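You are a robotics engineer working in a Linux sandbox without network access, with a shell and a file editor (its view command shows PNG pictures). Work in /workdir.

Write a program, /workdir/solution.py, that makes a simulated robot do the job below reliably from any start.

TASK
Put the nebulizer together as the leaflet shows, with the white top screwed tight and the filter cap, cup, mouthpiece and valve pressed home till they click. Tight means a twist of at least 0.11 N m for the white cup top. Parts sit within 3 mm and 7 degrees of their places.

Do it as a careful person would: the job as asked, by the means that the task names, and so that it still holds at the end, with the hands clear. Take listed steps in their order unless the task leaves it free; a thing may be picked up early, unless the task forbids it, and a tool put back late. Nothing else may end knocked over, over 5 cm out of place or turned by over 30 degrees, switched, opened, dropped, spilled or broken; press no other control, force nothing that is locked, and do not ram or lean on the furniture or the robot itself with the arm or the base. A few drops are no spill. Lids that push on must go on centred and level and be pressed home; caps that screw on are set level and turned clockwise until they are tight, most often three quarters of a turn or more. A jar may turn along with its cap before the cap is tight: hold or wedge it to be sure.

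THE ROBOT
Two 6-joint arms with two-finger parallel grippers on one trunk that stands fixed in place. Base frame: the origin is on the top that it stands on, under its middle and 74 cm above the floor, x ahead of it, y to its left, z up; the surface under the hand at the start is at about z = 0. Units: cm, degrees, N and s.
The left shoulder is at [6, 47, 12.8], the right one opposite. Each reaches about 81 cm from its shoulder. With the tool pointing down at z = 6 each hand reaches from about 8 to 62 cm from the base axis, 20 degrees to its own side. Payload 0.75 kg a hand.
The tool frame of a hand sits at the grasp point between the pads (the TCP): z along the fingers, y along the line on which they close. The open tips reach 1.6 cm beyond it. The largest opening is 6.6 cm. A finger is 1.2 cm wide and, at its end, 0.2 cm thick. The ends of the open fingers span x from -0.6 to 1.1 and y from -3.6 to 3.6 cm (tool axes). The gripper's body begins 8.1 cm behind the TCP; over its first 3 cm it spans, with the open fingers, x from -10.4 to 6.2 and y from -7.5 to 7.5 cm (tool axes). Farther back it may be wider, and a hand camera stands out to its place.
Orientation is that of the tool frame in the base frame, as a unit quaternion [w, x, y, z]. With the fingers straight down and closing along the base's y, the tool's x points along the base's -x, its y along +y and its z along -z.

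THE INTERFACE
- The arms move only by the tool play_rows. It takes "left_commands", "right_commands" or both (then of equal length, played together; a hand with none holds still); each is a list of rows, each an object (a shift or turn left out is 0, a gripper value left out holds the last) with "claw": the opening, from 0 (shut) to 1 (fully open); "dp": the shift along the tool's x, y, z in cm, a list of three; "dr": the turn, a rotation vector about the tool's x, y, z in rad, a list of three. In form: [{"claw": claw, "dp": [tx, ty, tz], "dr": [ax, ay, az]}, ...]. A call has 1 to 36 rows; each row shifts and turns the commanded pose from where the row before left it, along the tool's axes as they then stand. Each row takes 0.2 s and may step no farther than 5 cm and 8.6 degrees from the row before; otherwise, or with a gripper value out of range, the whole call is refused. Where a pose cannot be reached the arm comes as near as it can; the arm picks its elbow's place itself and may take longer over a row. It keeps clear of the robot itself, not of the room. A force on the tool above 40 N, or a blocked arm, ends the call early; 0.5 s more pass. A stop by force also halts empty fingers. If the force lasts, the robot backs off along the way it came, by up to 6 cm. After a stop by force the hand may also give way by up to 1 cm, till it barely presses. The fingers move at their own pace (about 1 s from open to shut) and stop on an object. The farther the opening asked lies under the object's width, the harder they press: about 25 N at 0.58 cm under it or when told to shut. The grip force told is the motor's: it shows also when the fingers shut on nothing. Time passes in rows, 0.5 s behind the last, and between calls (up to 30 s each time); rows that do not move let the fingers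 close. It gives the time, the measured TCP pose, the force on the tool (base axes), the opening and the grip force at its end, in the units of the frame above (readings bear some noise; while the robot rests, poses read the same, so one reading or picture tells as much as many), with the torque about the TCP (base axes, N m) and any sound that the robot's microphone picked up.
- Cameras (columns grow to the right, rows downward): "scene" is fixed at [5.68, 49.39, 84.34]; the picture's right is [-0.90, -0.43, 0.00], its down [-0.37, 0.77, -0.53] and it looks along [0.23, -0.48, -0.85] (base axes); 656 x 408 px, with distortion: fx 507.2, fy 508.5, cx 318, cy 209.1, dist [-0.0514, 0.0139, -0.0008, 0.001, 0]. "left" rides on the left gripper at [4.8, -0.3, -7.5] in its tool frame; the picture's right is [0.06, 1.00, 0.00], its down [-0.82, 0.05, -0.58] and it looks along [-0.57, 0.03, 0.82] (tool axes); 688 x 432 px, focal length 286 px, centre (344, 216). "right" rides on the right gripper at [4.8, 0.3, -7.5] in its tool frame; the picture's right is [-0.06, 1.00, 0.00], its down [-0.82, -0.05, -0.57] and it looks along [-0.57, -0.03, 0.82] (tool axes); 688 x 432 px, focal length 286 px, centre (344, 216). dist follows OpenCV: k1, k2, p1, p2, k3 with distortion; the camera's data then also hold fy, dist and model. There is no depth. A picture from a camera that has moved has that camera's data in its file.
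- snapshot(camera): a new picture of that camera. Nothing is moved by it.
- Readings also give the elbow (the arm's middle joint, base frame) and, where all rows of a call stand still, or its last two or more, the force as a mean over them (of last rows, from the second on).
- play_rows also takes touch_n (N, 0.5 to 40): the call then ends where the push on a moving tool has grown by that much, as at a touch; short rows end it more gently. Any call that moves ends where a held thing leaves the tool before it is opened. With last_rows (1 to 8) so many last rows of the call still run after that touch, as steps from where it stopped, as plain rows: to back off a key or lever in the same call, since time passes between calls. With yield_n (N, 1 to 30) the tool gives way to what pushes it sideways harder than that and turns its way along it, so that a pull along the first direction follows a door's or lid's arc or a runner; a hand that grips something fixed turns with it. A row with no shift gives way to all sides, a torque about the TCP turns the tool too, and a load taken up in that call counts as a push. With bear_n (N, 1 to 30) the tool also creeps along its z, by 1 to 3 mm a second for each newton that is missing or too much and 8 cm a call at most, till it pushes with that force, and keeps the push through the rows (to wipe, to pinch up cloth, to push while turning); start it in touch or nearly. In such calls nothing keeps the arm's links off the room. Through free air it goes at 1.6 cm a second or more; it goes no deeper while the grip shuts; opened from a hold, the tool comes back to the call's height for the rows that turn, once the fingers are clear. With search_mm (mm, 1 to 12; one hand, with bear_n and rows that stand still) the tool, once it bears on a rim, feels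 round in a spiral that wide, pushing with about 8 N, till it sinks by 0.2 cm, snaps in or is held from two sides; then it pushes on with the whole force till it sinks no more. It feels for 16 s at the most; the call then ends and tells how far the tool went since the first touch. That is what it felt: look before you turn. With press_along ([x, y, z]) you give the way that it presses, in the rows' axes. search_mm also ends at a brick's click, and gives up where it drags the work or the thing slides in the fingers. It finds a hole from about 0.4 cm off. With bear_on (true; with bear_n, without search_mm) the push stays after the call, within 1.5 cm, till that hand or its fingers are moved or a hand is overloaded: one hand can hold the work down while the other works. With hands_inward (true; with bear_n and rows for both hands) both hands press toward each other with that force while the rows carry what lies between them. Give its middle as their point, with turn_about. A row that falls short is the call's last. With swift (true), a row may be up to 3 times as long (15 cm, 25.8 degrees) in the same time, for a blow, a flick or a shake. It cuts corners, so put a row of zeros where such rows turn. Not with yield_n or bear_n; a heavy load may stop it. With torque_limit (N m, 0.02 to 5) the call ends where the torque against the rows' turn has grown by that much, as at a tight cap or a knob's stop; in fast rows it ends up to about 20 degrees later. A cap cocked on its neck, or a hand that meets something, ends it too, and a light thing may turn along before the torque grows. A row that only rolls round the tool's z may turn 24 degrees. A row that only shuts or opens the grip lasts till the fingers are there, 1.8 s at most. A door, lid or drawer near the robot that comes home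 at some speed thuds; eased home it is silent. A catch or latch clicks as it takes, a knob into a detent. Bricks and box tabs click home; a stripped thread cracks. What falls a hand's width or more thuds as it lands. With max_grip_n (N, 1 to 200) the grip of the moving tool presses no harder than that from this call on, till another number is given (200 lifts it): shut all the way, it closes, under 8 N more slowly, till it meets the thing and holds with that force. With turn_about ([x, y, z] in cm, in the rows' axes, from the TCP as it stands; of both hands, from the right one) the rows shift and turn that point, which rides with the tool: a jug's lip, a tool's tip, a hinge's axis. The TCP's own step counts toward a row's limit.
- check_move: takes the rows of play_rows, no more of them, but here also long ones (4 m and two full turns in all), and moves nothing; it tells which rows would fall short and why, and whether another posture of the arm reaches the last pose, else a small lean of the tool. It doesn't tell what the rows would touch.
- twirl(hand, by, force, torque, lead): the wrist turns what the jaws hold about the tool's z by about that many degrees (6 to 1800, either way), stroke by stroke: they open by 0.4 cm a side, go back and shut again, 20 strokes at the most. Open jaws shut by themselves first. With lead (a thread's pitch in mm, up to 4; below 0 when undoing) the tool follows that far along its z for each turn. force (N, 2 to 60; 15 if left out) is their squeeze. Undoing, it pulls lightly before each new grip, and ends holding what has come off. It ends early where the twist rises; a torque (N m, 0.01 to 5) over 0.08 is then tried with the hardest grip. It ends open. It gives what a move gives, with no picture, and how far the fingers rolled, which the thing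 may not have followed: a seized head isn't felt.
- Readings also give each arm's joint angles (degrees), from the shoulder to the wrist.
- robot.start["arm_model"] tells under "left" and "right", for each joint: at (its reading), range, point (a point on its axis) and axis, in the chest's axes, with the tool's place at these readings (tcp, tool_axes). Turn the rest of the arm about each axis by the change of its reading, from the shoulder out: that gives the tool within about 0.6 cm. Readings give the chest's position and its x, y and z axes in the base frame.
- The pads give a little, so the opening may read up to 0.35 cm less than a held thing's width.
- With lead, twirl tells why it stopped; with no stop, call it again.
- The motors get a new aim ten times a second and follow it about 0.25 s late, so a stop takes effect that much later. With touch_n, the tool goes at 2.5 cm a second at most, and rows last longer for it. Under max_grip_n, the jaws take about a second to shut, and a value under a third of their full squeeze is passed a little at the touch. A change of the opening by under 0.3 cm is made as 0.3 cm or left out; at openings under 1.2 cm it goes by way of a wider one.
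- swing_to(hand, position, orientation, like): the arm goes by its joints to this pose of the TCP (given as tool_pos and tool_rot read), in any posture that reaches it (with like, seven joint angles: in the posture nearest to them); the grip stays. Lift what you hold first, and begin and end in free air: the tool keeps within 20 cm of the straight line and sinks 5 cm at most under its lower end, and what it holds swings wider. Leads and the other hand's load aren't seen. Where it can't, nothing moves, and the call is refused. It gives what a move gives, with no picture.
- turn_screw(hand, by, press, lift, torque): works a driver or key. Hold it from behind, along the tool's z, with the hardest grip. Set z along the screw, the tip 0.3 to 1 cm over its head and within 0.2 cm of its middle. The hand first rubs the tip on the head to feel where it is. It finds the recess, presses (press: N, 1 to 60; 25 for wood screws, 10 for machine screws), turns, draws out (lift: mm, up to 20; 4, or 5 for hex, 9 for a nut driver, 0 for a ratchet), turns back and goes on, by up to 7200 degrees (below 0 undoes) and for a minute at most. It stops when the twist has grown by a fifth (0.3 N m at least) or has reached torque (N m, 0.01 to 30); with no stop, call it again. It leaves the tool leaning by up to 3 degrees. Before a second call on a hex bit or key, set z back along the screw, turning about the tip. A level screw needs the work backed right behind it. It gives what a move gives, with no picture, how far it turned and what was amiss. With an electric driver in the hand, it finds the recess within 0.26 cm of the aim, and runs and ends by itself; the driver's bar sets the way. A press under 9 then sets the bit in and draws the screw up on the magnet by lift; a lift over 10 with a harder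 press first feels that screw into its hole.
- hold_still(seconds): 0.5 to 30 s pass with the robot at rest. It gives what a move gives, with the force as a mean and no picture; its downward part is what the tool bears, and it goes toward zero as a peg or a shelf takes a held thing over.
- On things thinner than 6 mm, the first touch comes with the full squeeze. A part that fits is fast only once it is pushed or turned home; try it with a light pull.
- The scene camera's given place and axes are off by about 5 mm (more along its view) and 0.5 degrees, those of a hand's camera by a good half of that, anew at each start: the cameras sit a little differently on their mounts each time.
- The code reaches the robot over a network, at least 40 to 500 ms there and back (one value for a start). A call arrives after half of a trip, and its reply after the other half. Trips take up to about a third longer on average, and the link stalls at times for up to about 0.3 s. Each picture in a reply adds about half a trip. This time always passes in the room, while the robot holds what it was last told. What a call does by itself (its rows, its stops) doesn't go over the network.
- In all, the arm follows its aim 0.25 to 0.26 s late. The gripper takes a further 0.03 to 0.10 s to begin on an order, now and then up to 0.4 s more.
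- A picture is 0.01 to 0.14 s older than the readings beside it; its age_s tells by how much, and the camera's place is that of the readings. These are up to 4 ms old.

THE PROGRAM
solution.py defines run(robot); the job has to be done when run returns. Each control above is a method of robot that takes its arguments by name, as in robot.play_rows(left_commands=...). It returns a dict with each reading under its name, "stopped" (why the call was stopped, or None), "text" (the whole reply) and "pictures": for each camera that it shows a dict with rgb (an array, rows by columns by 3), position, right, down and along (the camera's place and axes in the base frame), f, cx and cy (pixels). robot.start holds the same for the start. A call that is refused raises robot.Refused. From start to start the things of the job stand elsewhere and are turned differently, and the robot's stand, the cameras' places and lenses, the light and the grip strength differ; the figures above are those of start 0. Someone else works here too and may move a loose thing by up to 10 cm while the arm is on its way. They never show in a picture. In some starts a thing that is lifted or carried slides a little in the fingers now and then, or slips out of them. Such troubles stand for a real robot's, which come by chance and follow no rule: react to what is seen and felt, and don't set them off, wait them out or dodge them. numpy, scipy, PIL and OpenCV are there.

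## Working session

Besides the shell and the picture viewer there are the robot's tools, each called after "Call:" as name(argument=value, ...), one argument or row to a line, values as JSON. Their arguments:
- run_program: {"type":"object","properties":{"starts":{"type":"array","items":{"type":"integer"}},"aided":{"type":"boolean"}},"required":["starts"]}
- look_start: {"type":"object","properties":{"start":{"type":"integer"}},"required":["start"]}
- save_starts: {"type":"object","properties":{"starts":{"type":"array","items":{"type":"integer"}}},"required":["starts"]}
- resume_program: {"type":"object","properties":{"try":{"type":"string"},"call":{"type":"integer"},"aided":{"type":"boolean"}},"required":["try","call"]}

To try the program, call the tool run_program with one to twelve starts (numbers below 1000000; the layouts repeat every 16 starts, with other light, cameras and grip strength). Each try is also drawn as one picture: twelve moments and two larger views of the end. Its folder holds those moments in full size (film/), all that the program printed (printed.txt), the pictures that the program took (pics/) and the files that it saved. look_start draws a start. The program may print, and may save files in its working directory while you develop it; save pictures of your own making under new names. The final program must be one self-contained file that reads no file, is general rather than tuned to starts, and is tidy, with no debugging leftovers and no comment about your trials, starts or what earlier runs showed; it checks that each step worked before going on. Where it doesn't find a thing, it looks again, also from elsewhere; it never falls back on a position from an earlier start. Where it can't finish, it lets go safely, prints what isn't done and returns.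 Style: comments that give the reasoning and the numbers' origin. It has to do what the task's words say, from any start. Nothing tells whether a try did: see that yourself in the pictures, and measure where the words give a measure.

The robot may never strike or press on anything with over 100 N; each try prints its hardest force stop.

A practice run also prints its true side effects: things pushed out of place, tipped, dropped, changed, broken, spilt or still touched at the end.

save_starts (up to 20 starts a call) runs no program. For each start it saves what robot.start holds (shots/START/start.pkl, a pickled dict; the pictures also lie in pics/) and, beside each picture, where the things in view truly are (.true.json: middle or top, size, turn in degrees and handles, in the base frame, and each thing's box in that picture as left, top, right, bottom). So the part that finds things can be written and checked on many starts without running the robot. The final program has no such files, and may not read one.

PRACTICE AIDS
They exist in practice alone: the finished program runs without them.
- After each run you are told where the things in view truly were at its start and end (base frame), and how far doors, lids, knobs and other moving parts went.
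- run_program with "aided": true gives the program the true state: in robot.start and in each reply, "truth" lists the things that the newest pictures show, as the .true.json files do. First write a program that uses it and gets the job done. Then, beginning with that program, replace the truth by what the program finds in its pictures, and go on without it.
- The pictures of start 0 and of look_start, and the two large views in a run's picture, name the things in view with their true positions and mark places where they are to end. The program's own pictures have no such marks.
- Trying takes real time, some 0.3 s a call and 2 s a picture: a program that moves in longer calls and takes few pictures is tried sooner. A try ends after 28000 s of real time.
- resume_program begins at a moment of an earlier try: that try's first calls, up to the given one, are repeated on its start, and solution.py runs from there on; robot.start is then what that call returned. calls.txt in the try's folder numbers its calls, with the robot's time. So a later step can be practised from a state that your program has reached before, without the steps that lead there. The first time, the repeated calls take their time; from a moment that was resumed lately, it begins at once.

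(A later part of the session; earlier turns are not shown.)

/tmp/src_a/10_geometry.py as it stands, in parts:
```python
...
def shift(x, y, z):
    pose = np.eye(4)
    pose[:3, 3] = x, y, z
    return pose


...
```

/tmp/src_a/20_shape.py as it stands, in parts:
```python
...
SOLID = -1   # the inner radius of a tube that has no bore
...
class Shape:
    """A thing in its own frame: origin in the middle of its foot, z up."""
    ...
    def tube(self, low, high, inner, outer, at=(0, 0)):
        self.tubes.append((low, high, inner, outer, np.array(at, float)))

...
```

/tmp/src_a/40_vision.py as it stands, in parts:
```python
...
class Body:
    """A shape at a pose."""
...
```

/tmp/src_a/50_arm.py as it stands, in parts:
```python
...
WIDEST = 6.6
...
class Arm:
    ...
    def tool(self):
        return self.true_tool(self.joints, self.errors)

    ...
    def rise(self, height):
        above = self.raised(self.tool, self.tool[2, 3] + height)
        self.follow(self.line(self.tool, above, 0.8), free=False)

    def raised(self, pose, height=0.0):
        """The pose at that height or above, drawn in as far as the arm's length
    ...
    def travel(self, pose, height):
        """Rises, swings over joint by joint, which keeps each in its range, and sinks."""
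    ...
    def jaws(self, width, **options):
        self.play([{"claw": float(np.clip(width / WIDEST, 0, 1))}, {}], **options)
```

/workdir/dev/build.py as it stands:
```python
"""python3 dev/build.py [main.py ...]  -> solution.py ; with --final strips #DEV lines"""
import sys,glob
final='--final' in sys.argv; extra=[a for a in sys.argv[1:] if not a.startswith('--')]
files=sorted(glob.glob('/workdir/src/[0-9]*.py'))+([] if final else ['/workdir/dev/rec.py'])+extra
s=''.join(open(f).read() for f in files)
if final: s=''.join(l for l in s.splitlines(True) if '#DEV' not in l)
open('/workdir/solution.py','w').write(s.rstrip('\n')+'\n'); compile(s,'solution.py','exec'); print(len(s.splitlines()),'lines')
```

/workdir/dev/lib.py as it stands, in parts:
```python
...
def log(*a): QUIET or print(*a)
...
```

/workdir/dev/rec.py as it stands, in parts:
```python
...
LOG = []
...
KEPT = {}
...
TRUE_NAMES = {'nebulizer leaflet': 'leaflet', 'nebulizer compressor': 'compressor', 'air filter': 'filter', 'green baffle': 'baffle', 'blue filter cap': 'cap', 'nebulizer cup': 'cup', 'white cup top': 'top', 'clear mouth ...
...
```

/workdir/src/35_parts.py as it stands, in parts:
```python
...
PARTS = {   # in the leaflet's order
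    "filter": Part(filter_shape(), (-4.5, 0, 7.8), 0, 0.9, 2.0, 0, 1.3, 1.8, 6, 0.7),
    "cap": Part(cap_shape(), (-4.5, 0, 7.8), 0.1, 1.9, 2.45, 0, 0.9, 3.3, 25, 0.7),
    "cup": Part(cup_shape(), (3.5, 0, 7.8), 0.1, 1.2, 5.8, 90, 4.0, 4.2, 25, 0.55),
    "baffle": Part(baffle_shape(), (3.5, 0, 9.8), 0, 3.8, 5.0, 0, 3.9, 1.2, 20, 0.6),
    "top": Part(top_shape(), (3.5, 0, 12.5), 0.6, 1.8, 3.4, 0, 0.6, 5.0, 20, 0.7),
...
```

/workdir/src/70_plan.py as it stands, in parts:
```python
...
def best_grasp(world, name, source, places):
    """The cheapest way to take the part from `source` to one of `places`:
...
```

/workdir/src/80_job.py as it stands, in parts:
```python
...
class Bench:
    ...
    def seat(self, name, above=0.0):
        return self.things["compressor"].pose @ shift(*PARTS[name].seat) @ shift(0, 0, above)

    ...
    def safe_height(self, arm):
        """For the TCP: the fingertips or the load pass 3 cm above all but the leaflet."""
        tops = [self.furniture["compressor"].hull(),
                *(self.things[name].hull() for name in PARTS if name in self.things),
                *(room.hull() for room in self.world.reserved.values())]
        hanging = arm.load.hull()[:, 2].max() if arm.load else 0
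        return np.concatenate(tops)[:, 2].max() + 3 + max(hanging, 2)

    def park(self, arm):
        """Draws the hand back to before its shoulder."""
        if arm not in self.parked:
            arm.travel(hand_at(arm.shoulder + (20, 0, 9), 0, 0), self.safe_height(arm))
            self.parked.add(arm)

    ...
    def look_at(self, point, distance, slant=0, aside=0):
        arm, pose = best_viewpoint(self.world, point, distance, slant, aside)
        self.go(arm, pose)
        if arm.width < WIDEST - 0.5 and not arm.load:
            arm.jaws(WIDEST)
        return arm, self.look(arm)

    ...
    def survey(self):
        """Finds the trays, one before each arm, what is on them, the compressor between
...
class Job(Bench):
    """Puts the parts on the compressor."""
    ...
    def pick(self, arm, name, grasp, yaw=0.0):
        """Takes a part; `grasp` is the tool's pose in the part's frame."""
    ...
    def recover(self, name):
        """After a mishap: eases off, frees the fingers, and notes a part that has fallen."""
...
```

View /tmp/a.png

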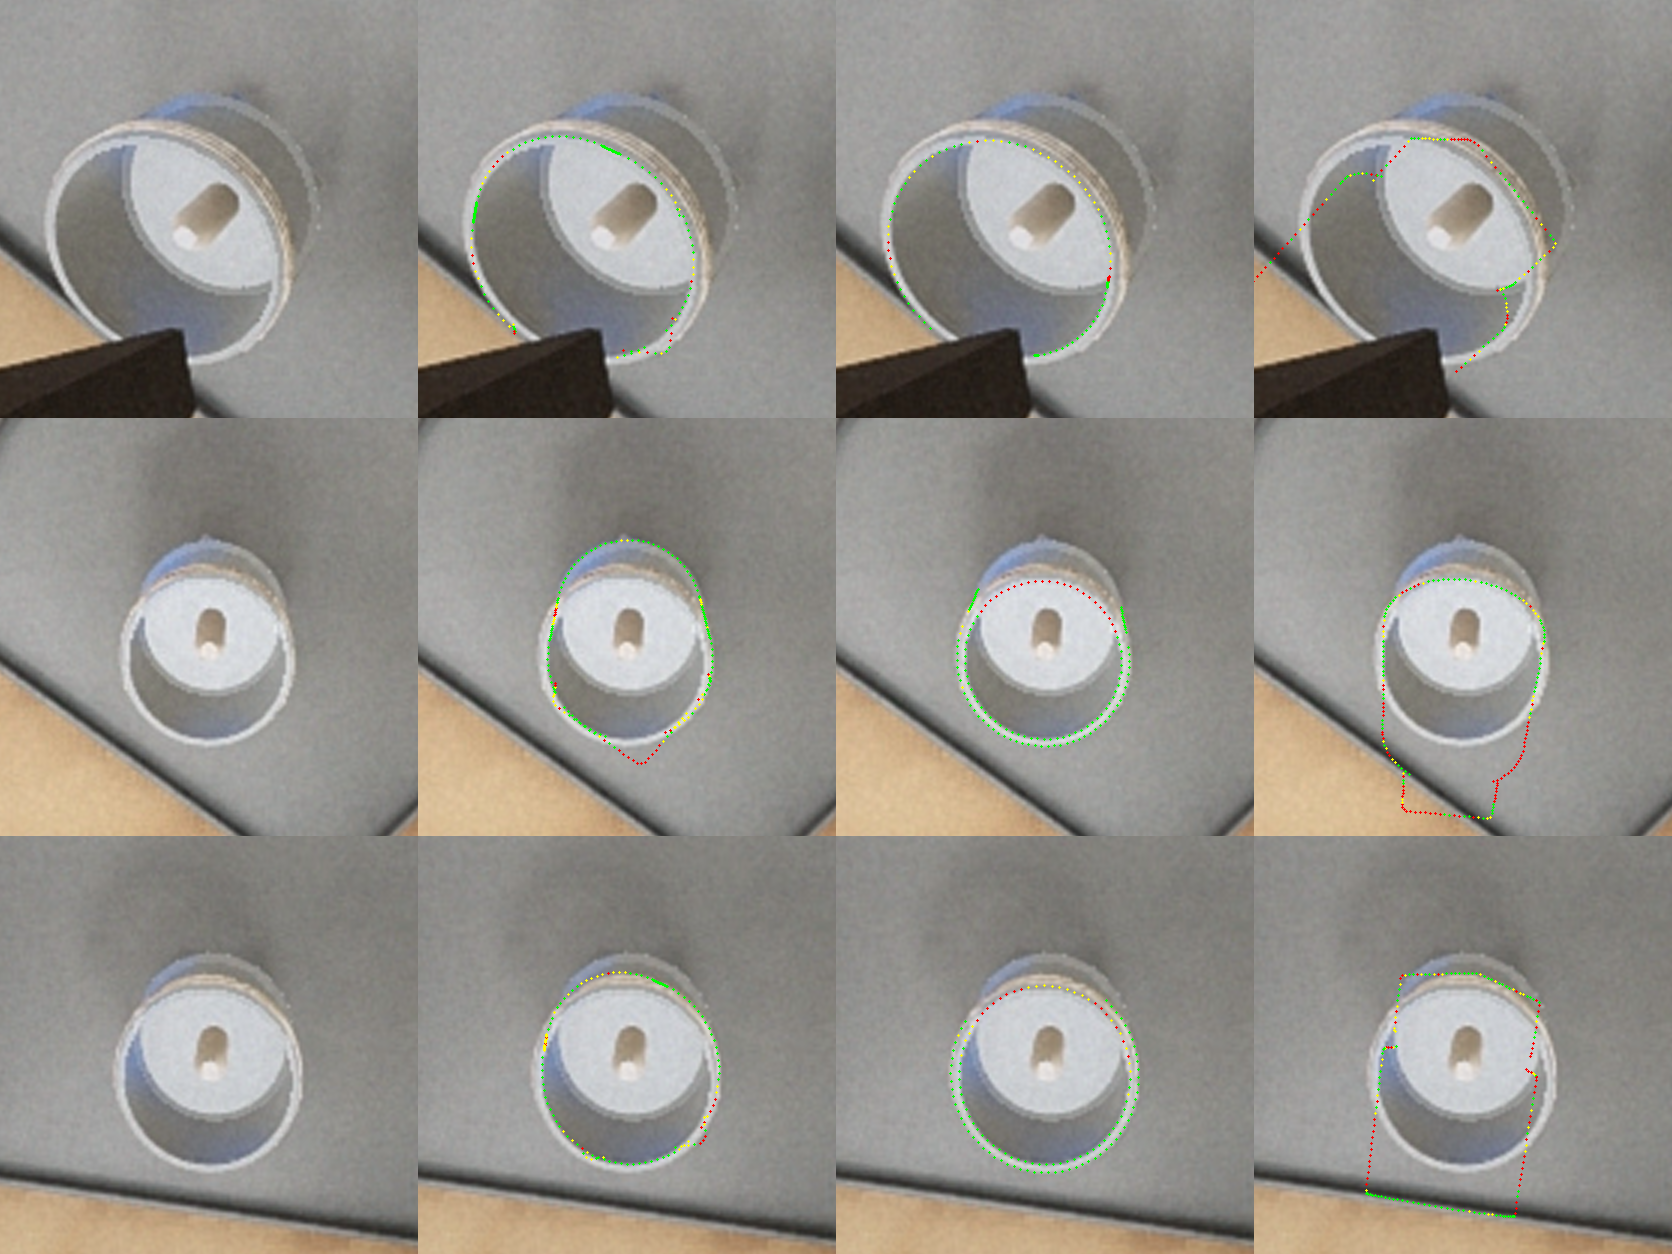

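```bash
cd /workdir && grep -A400 "DROP mouth" runs/046_start265/log.txt | grep -E "EST|askew|squared|twist|off |== fit|press|plan|stand|set down" | cut -c1-170; echo; grep -A22 "DROP mouth" runs/046_start257/log.txt | cut -c1-170; echo; grep -A22 "DROP baffle" runs/046_start263/log.txt | cut -c1-170; echo;  grep -A50 "DROP valve" runs/046_start262/log.txt | cut -c1-170
```

```text
[477] == fit mouthpiece 1
[488]    EST mouthpiece [21.2  -7.59  0.85] yaw 173.7 tilt 38.1 TRUE [21.4, -5.2, 1.8] yaw 170.0 tilt 38 z [-1.8, 5.4]
[488]    off mouthpiece [ 11.94 -16.43 -13.58] 38.1 -98.2
[488]    plan 3.89 left 10 38
[498]    EST mouthpiece [21.2  -7.6   0.87] yaw 173.8 tilt 38.4 TRUE [21.4, -5.2, 1.8] yaw 170.0 tilt 38 z [-1.8, 5.4]
[541]    twist [-0.24  0.   -1.52 -1.36  0.91  0.45]
[545]    EST mouthpiece [37.37  6.31 13.93] yaw -85.4 tilt 2.7 TRUE [35.6, 6.4, 16.1] yaw -95.0 tilt 3 z [13.8, 18.5]
[545]    off mouthpiece [-0.   -0.06 -0.02] 2.7 2.4
[551]    askew -1.0 left 5
[551]    EST mouthpiece [37.36  6.3  13.94] yaw -88.9 tilt 2.7 TRUE [35.6, 6.4, 16.1] yaw -95.0 tilt 3 z [13.8, 18.5]
[551]    EST compressor [37.2   9.81  0.  ] yaw -87.8 tilt 0.1 TRUE [36.9, 9.8, 4.6] yaw -88.0 tilt 0 z [0.0, 9.1]
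[551]    off mouthpiece [-0.01 -0.07 -0.01] 2.7 -1.0
[551] == fit valve 0
[551]    off valve [ 24.7   -7.38 -17.39] 0.0 87.8
[551]    EST valve [ 30.88 -18.65   0.37] yaw -0.0 tilt 0.0 TRUE [30.7, -18.7, 1.3] yaw -76.0 tilt 0 z [0.4, 2.3]
[551]    plan 3.02 right 28 0
[561]    EST valve [ 30.85 -18.71   0.37] yaw -0.0 tilt 0.1 TRUE [30.7, -18.7, 1.3] yaw -76.0 tilt 0 z [0.4, 2.3]
[572]    nudged? compressor 0.5 0.57
[602]    EST valve [37.15  6.02 17.69] yaw 61.5 tilt 0.2 TRUE [36.9, 5.9, 18.6] yaw -15.0 tilt 1 z [17.7, 19.6]
[602] press valve left 5
[628]    EST valve [37.17  5.94 17.72] yaw 61.4 tilt 0.2 TRUE [36.9, 5.9, 18.6] yaw -15.0 tilt 0 z [17.7, 19.6]
[628]    off valve [ 0.01  0.01 -0.04] 0.2 150.3

[503] DROP mouthpiece 0.58 [34.19 -3.05 19.21]
[504]      # play_rows ['heard: thud']
[506] TROUBLE the mouthpiece slipped out of the fingers
[508] == fit mouthpiece 1
[508] -- find mouthpiece [33.66 -3.24  0.  ]
[511]    look right compr=0.93 right=1.00
[511]    search mouthpiece [17, 16, 13, 13] (array([39.73, 11.7 ,  8.41]), 31)
[514]    nudged? mouthpiece 0.09 0.23
[514]    look left compr=0.89 right=0.93 mouth=0.09 valve=0.98
[517]    look right compr=0.98 right=0.89 valve=0.98
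[517]    search mouthpiece [44, 43, 37, 30] (array([30.97, -0.02,  8.81]), 42)
[520]    nudged? mouthpiece 0.13 0.14
[520]    look left compr=0.97 right=0.92 mouth=0.13 valve=0.99
[522]    look left compr=0.93 right=0.91 valve=0.99
[522]    search mouthpiece [32, 25, 22, 21] (array([31.73,  3.17, 11.45]), 166)
[524]    look left compr=0.98 right=0.95 mouth=0.71 valve=1.00
[526]    look left compr=0.90 left =1.00 right=0.97 mouth=0.80 valve=1.00
[526]    EST mouthpiece [31.74  3.15 11.42] yaw -121.6 tilt 165.9 TRUE [41.3, -18.9, 1.8] yaw -161.0 tilt 90 z [0.2, 3.3]
[526]    off mouthpiece [-7.58  0.77 -6.97] 165.9 161.4
[526] TROUBLE no hand can get near enough to stand the mouthpiece on a tray
[528] == fit mouthpiece 2
[528]    off mouthpiece [-7.58  0.77 -6.97] 165.9 161.4
[528] TROUBLE no hand can get near enough to stand the mouthpiece on a tray

[174] DROP baffle 0.76 [18.24  0.72 16.34]
[177] TROUBLE the baffle slipped out of the fingers
[179] == fit baffle 1
[179] -- find baffle [18.32  0.85  0.  ]
[183]    look left compr=0.86 right=1.00 top=0.98 mouth=0.95 valve=0.98
[183]    search baffle [] []
[185]    look left compr=0.87 right=1.00 top=0.98 valve=0.93
[185]    search baffle [] []
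[189]    look right compr=0.88 left =0.78
[189]    search baffle [] []
[192]    look left compr=0.82 right=0.99 top=0.97 mouth=0.88 valve=1.00
[192]    search baffle [] []
[194]    look left compr=0.82 left =1.00 right=1.00 top=1.00 mouth=0.85
[194]    search baffle [] []
[197]    look right compr=0.99 left =0.98
[197]    search baffle [] []
[199]    look right compr=0.94 left =1.00 right=1.00 top=0.90 mouth=0.85 valve=1.00
[199]    search baffle [] []
[202]    look left compr=0.98 left =1.00
[202]    search baffle [] []
[205]    look right left =1.00 right=1.00 top=0.99 mouth=0.94
[205]    search baffle [] []
[207]    look right 

[451] DROP valve 0.68 [ 22.76 -12.41  20.98]
[452]      # play_rows ['heard: thud']
[454] TROUBLE the valve slipped out of the fingers
[456] == fit valve 1
[456] -- find valve [ 22.8 -12.1   0. ]
[459]    look right compr=0.88 left =0.99 right=1.00
[459]    search valve [120, 120, 120, 117] (array([ 22.64, -13.07,   0.57]), 50)
[461]    look right compr=0.81 right=1.00 valve=0.83
[463]    look right compr=0.91 left =1.00 right=1.00 valve=0.74
[463]    EST valve [ 22.63 -13.1    0.71] yaw 161.6 tilt 50.0 TRUE [22.4, -12.4, 1.4] yaw -44.0 tilt 54 z [-0.9, 3.6]
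[463]    off valve [  2.07   8.65 -17.38] 50.0 -3.0
[463] stand up valve right 50 35 91
[466]    look right compr=0.60 right=1.00 valve=0.72
[467]      # play_rows ['stopped in row 6 (right hand): the force on the tool passed its limit at 42 N (the readings are from after the stop); the commanded pose is now t
[467] TROUBLE the right hand met something
[469] == fit valve 2
[469]    off valve [  2.1    8.68 -17.45] 50.2 -2.9
[469] stand up valve right 50 29 91
[473]    look right right=0.96 valve=0.85
[474]    miss [-0.06  0.06  0.06  0.21 -0.03  0.42]
[475]    look right right=0.89 valve=0.78
[476]    miss [-0.05  0.    0.   -0.04  0.31  0.34]
[477]    look right right=0.94 valve=0.76
[478]    miss [-0.04  0.16  0.01 -0.05  0.1   0.15]
[479]    look right valve=0.78
[479]    EST valve [ 22.6  -13.14   0.73] yaw 162.0 tilt 51.1 TRUE [22.4, -12.4, 1.4] yaw -44.0 tilt 54 z [-0.9, 3.6]
[480]    shut 2.95 22.9
[482]    look right right=0.97
[482]    wide track 0.05 0.7 0.75 [-0.02  0.02 -0.02  0.15 -2.6   0.33]
[482]    wide track 0.1 0.75 0.75 [-0.09  0.03  0.15  0.21 -1.98  0.53]
[482]    wide track 0.15 0.75 0.72 [-0.03  0.02 -0.04  0.31 -3.95  0.54]
[482]    wide track 0.2 0.75 0.45 [ 0.28  0.    0.66  0.2  33.16  0.26]
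[482]    track 0.75 [-0.02  0.02 -0.02  0.15 -2.6   0.33] w 2.95 22.8
[482] set down valve right 8 86 [ 27.59 -25.83   1.8 ]
[485]    nudged? compressor 0.47 1.0
[485]    look right compr=1.00 right=1.00
[485]    wide track 0.05 0.78 0.8 [-0.01 -0.   -0.01  0.15 -0.97  0.31]
[485]    wide track 0.1 0.78 0.87 [-0.05 -0.01  0.14  0.09  0.25  0.37]
[485]    track 0.78 [-0.01 -0.    0.02  0.08  0.06  0.34] w 2.94 22.5
[490]    look right right=1.00
[492]    look right compr=1.00 right=1.00
[492] == fit valve 3
[492] -- find valve [ 27.59 -25.83   1.8 ]
[495]    look right compr=0.90 right=1.00
[495]    search valve [79, 79, 79, 72] (array([ 27.24, -26.16,   1.78]), 94)
[497]    look right right=1.00 valve=0.95
[499]    look right compr=0.88 left =1.00 right=1.00 valve=0.79
[499]    EST valve [ 27.21 -26.16   1.94] yaw 38.9 tilt 92.4 TRUE [27.3, -26.8, 1.9] yaw -142.0 tilt 90 z [-0.2, 4.0]
[499]    off valve [ -6.58  22.09 -16.75] 92.2 -123.7
[499] stand up valve right 92 40 4
[503]    nudged? valve 0.64 0.72
```

```bash
cd /workdir && cat src/70_plan.py
```

```text
# --------------------------------------------------------------------------
# Choosing how to hold the hand.
# --------------------------------------------------------------------------

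# Points on one finger, with its pad at y = 0: on three edges, closest together at the tip,
# and on the knuckle, which stands out as far as the gripper's body.
FINGER = np.concatenate([
    *(FINGER_OUTLINE[corner] + np.outer(np.linspace(0, 1, 9) ** 1.5, root - FINGER_OUTLINE[corner])
      for corner, root in ((1, (-3.5, 1.0, -8.1)), (2, (1.75, 0.3, -3.2)), (3, (2.5, 4.0, -8.1)))),
    lattice((-1.5, 0, 1.5), (2, 3.1, 4.2), (-3.0, -5.5))])


def hand_at(point, yaw, pitch):
    """The tool's pose with the fingertips at the point, the camera looking along `yaw`,
    and the fingers leaning that way from straight down by `pitch`."""
    return shift(*point) @ turn("z", yaw) @ turn("y", 180 - pitch) @ shift(*-PINCH)


def upright(pose):
    return shift(*pose[:3, 3]) @ turn("z", heading(pose[:, 0]))


def awkwardness(world, arm, tool, width, rise=0.0, skip=()):
    """A cost for holding the tool there and lifting it by `rise`; infinite if the arm
    can't, or if the hand would touch anything but `skip`."""
    high = shift(0, 0, rise) @ tool
    if np.linalg.norm(carry(high, (0, 0, -arm.hand)) - arm.shoulder) > arm.upper + arm.fore + 2:
        return np.inf
    palm = carry(tool, PALM)
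    fingers = carry(tool, np.concatenate([(FINGER + (0, width / 2, 0)) * (1, side, 1)
                                          for side in (1, -1)]))
    # The robot's trunk stands on the origin, and each arm's foot under its shoulder.
    room = min(world.clearance(palm, skip), palm[:, 2].min() - 0.5,
               np.hypot(*palm[:, :2].T).min() - 7,
               np.hypot(*(palm - arm.shoulder)[:, :2].T).min() - 11)
    gap = min(world.clearance(fingers, skip), fingers[:, 2].min() + 0.1)
    if room < 0.8 or gap < 0.2:
        return np.inf
    postures = np.array([arm.joints_for(tool), arm.joints_for(high)])
    if not all(arm.can_hold(joints) for joints in postures) or np.ptp(postures, axis=0).max() > 60:
        return np.inf
    elbow, wrist = postures[:, 2].min() - arm.crank, postures[:, 4].min()
    return (2 / room ** 2 + 0.3 / (gap + 0.3) ** 2 + (25 / elbow) ** 3 + (15 / wrist) ** 2
            + np.sum((postures[0, [3, 4, 5]] / (100, 150, 150)) ** 4))


def opening(name):
    """With this opening the fingers pass over the part with room to spare."""
    return min(PARTS[name].width + 1.6, 1.85 * PARTS[name].width, WIDEST)


def taking_cost(world, arm, tool, name, skip):
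    """The awkwardness of lifting a part. The fingers must not catch a tray's rim as they shut."""
    cost = awkwardness(world, arm, tool, opening(name), 3, skip)
    shut = cost < np.inf and awkwardness(world, arm, tool, PARTS[name].width, 3, [name])
    return max(cost, shut)


def best_grasp(world, name, source, places):
    """The cheapest way to take the part from `source` to one of `places`:
    cost, arm, the tool's pose in the part's frame, and the place, turned as need be."""
    part, width, options = PARTS[name], opening(name), [(np.inf, None, None, None)]
    yaws = np.arange(0, 360, 10)
    if name == "mouthpiece":   # the spout has to pass between the fingers
        yaws = yaws[np.abs(wrapped(yaws - 90, 180)) <= 20]
    turns = yaws[None, :] - yaws[:, None]
    barred = np.where(turns % (part.period or 10), np.inf, 0)
    for pitch in (0, 10, -10, 20, -20, 28, 36, 44):
        leaning = (pitch / 22) ** 2
        if leaning > min(option[0] for option in options):
            break
        grasps = [hand_at((0, 0, part.pinch), yaw, pitch) for yaw in yaws]
        for arm in world.arms:
            taking = np.array([taking_cost(world, arm, source @ grasp, name, [name])
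                               for grasp in grasps])
            if taking.min() == np.inf:
                continue
            for place in places:
                giving = [awkwardness(world, arm, place @ grasp, width, part.entry + 1, [name])
                          for grasp in grasps]
                costs = leaning + taking[:, None] + giving + barred
                take, give = np.unravel_index(costs.argmin(), costs.shape)
                turned = place @ turn("z", turns[take, give])
                options.append((costs.min(), arm, grasps[take], turned))
    return min(options, key=lambda option: option[0])


def cheapest(options, purpose):
    cost, *choice = min(options, key=lambda option: option[0], default=[np.inf])
    if cost == np.inf:
        raise OutOfReach(f"no hand can get near enough {purpose}")
    return choice


LEANS = np.arange(-56, 49, 8)   # as far as the hand can lean before it meets the table


def holds_on(world, name):
    """The ways to take a part however it lies: cost, arm, the tool's pose in the part's frame.
    Round a part on its side the hand may also roll sideways, away from what is next to it."""
    pose, floor = world.things[name].pose, world.things[name].hull()[:, 2].min()
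    for (rank, height), yaw, roll, pitch in product(enumerate(HOLDS[name]), range(0, 360, 30),
                                                    range(-32, 33, 16), LEANS):
        point = carry(pose, height * UP) - 0.15 * UP   # a little below its axis
        tool = (shift(*point) @ turn("z", heading(pose[:, 2]) + yaw) @ turn("x", roll)
                @ hand_at((0, 0, 0), 0, pitch))
        grasp = inverse(pose) @ tool
        askew = 0.25 < abs(grasp[2, 1]) < 0.97   # the pads are flat neither on sides nor on ends
        on_spout = name == "mouthpiece" and rank == 0 and abs(grasp[1, 1]) > 0.35
        grounded = roll and point[2] - abs(tool[2, 1]) * opening(name) / 2 < floor + 0.2
        for arm in () if askew or on_spout or grounded else world.arms:
            cost = taking_cost(world, arm, tool, name, [])
            if cost < np.inf:
                yield cost + rank + (roll / 10) ** 2 + (pitch / 50) ** 2, arm, grasp


def best_putting(world, name, holds):
    """With which of the holds to put a part on a free spot of a tray, as upright as can be:
    the arm, the tool's pose in the part's frame, and the part's new pose.

    Leaning the hand from one side to the other rights a part that lies on its side.
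    One that is upside down, or hemmed in, is first laid on its side in the open."""
    spots = [spot for tray in TRAYS if tray in world.things for spot
             in carry(world.things[tray].pose, lattice((-4, 0, 4), (-4, 0, 4), [TRAY_FLOOR]))]
    shape, width, takes, options = fallen_shape(name), opening(name), {}, []
    for (taking, arm, grasp), lean in product(holds, LEANS):
        tilt = tilt_of(hand_at((0, 0, 0), 0, lean) @ inverse(grasp))
        steady = tilt < 15 or name == "mouthpiece"   # beyond that, all topple that have no spout
        cost = taking + (tilt / 4 if steady else 12 + abs(tilt - 90) / 4) + (lean / 50) ** 2
        if cost < takes.get((arm, lean), [np.inf])[0]:
            takes[arm, lean] = cost, grasp
    for (arm, lean), (cost, grasp) in sorted(takes.items(), key=lambda take: take[1][0]):
        if any(option[0] < cost for option in options):
            break
        for spot, yaw in product(spots, range(0, 360, 30)):
            put = Body(shape, hand_at(spot, yaw, lean) @ inverse(grasp))
            put.pose = put.resting(spot[2])
            room = world.clearance(put.hull(), [name])
            if room > 1:
                giving = awkwardness(world, arm, put.pose @ grasp, width, 3, [name])
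                if giving < np.inf and tilt_of(put.pose) > 65:   # it will be taken again
                    again = hand_at(carry(put.pose @ grasp, PINCH), heading(-put.pose[:, 2]), 48)
                    giving += min(awkwardness(world, arm, again, width, 3, [name]), 10)
                options.append((cost + giving + 4 / room, arm, grasp, put.pose))
    return cheapest(options, f"to stand the {name} on a tray")


def best_reach(world, point, width, swings, name):
    """The arm, yaw and pitch with which to work on a point from as steep as can be,
    leaving the hand room to swing about it by the given angles."""
    options = []
    for arm in world.arms:
        for yaw in heading(point - arm.shoulder) + np.arange(-90, 91, 15):
            for pitch in (0, 5, 10, 15, 20, 26):
                tools = [hand_at(point, yaw + swing, pitch) for swing in swings]
                cost = max(awkwardness(world, arm, tool, width, 2, [name]) for tool in tools)
                options.append((cost + (pitch / 10) ** 2, arm, yaw, pitch))
    return cheapest(options, f"to fasten the {name}")


def best_viewpoint(world, point, distance, slant, aside):
    """The arm and the tool's pose for a look at the point, at least `slant` off the
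    vertical, and about `aside` off the line from the shoulder."""
    options = []
    for arm in world.arms:
        outward = heading(point - arm.shoulder)
        for yaw in np.arange(-90, 91, 10):
            for pitch in (-10, 0, 12, 25, 38):
                # 17 degrees off the tool's axis lies the middle of what the fingers leave free.
                ray = turn("z", outward + yaw) @ turn("y", -max(slant, pitch + 17))
                pose = (hand_at(point + distance * ray[:3, 2], outward + yaw, pitch)
                        @ shift(*PINCH - arm.mount[:3, 3]))
                cost = awkwardness(world, arm, pose, WIDEST) + (pitch / 25) ** 2
                options.append((cost + ((yaw - aside) / 20) ** 2, arm, pose))
    return cheapest(options, "to look")
```

```bash
cd /workdir && cat > dev/e13.py <<'E'

# data hook: pictures of standing and of dropped parts from several sides
def main(robot):
    job = Job(robot); job.survey()
    rng = np.random.default_rng(int(abs(robot.start['right_tool_pos'][0]) * 1000 + robot.start['pictures']['left']['f'] * 100))
    def truth(name):
        t = None
        for e in LOG:
            for x in e[2].get('truth') or []:
                if TRUE_NAMES.get(x['name']) == name: t = x
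        return t
    def record(name):
        c = np.array(truth(name)['centre']); ids = []
        for k, (d, slant, aside) in enumerate([(22, 0, 0), (20, 0, -30), (20, 38, -40), (20, 38, 40), (20, 0, 30)]):
            p = c + rng.normal(0, 0.6, 3) if k else c * (1, 1, 0) + rng.normal(0, 3, 3) * (1, 1, 0)
            job.look_at(p, d, slant, aside); ids.append(max(KEPT))
        log('CASE', name, *ids)
    names = list(rng.permutation(list(PARTS)))
    for name in set(names[:2]) | {'cup'}:
        with suppress(Trouble): record(name)
    for name in names:
        try:
            job.sought = set(PARTS)
            if name not in job.things or name in job.missed: continue
            _, arm, grasp, _ = best_grasp(job.world, name, job.things[name].pose, [job.things[name].pose])
            if arm is None: continue
            job.pick(arm, name, grasp)
            f = rng.uniform(-0.4, 0.7); high = job.safe_height(arm) + 3; p = arm.tool.copy()
            p[:2, 3] += (job.seat(name)[:2, 3] - p[:2, 3]) * max(f, 0)
            p[2, 3] = high if f > 0 else high + f * 2.4 * (high - arm.tool[2, 3])
            arm.travel(arm.raised(p), high if f > 0 else 0)
            log('DROP', name, round(f, 2)); arm.load = None
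            arm.jaws(min(PARTS[name].width + 0.5, WIDEST)); arm.jaws(WIDEST); arm.rise(7); job.park(arm)
            robot.snapshot(camera='scene'); t = truth(name); print(name, t['tilt'], end='; ')
            room = Shape(); room.tube(*t['foot_top_z'], SOLID, 3); job.world.reserved[name] = Body(room, shift(*t['centre'][:2], 0))
            record(name)
        except Trouble as t:
            log('TROUBLE', t); job.recover(name)
E
python3 dev/build.py dev/e13.py; cd dev; python3 show.py 046_start265 545 549 551 -z:mouthpiece; cp /tmp/a.png /tmp/b.png; cat show.py
```

```text
2161 lines
"""show.py RUN idx... : overlay of believed poses; -f full, -n no overlay, -z:NAME zoom on a thing"""
from lib import *
run=sys.argv[1]; L=load(run); K=pickle.load(open(f'/workdir/runs/{run}/kept.pkl','rb'))
full='-f' in sys.argv; ids=[int(a) for a in sys.argv[2:] if a[0]!='-']; ims=[]; z=[a[3:] for a in sys.argv if a.startswith('-z:')]
for i in ids:
    v,B=scene_of(L,K,i)
    box=(184,0,504,300); zoom=1.25
    if z: c=v.project(carry(B[z[0]].pose,(0,0,1.5))); c=np.clip(c,60,(628,372)); box=(c[0]-60,c[1]-60,c[0]+60,c[1]+60); zoom=3
    for b in ([[]] if '-n' in sys.argv else [[],list(B.values())] if '-b' in sys.argv else [list(B.values())]):
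        ims.append(draw(v,b,zoom=1) if full else draw(v,b,zoom=zoom,box=tuple(np.round(box))))
sheet(ims,cols=(2 if len(ims)<=4 else 3) if full else min(4,len(ims)),labels=np.repeat(ids,len(ims)//len(ids)).tolist())
```

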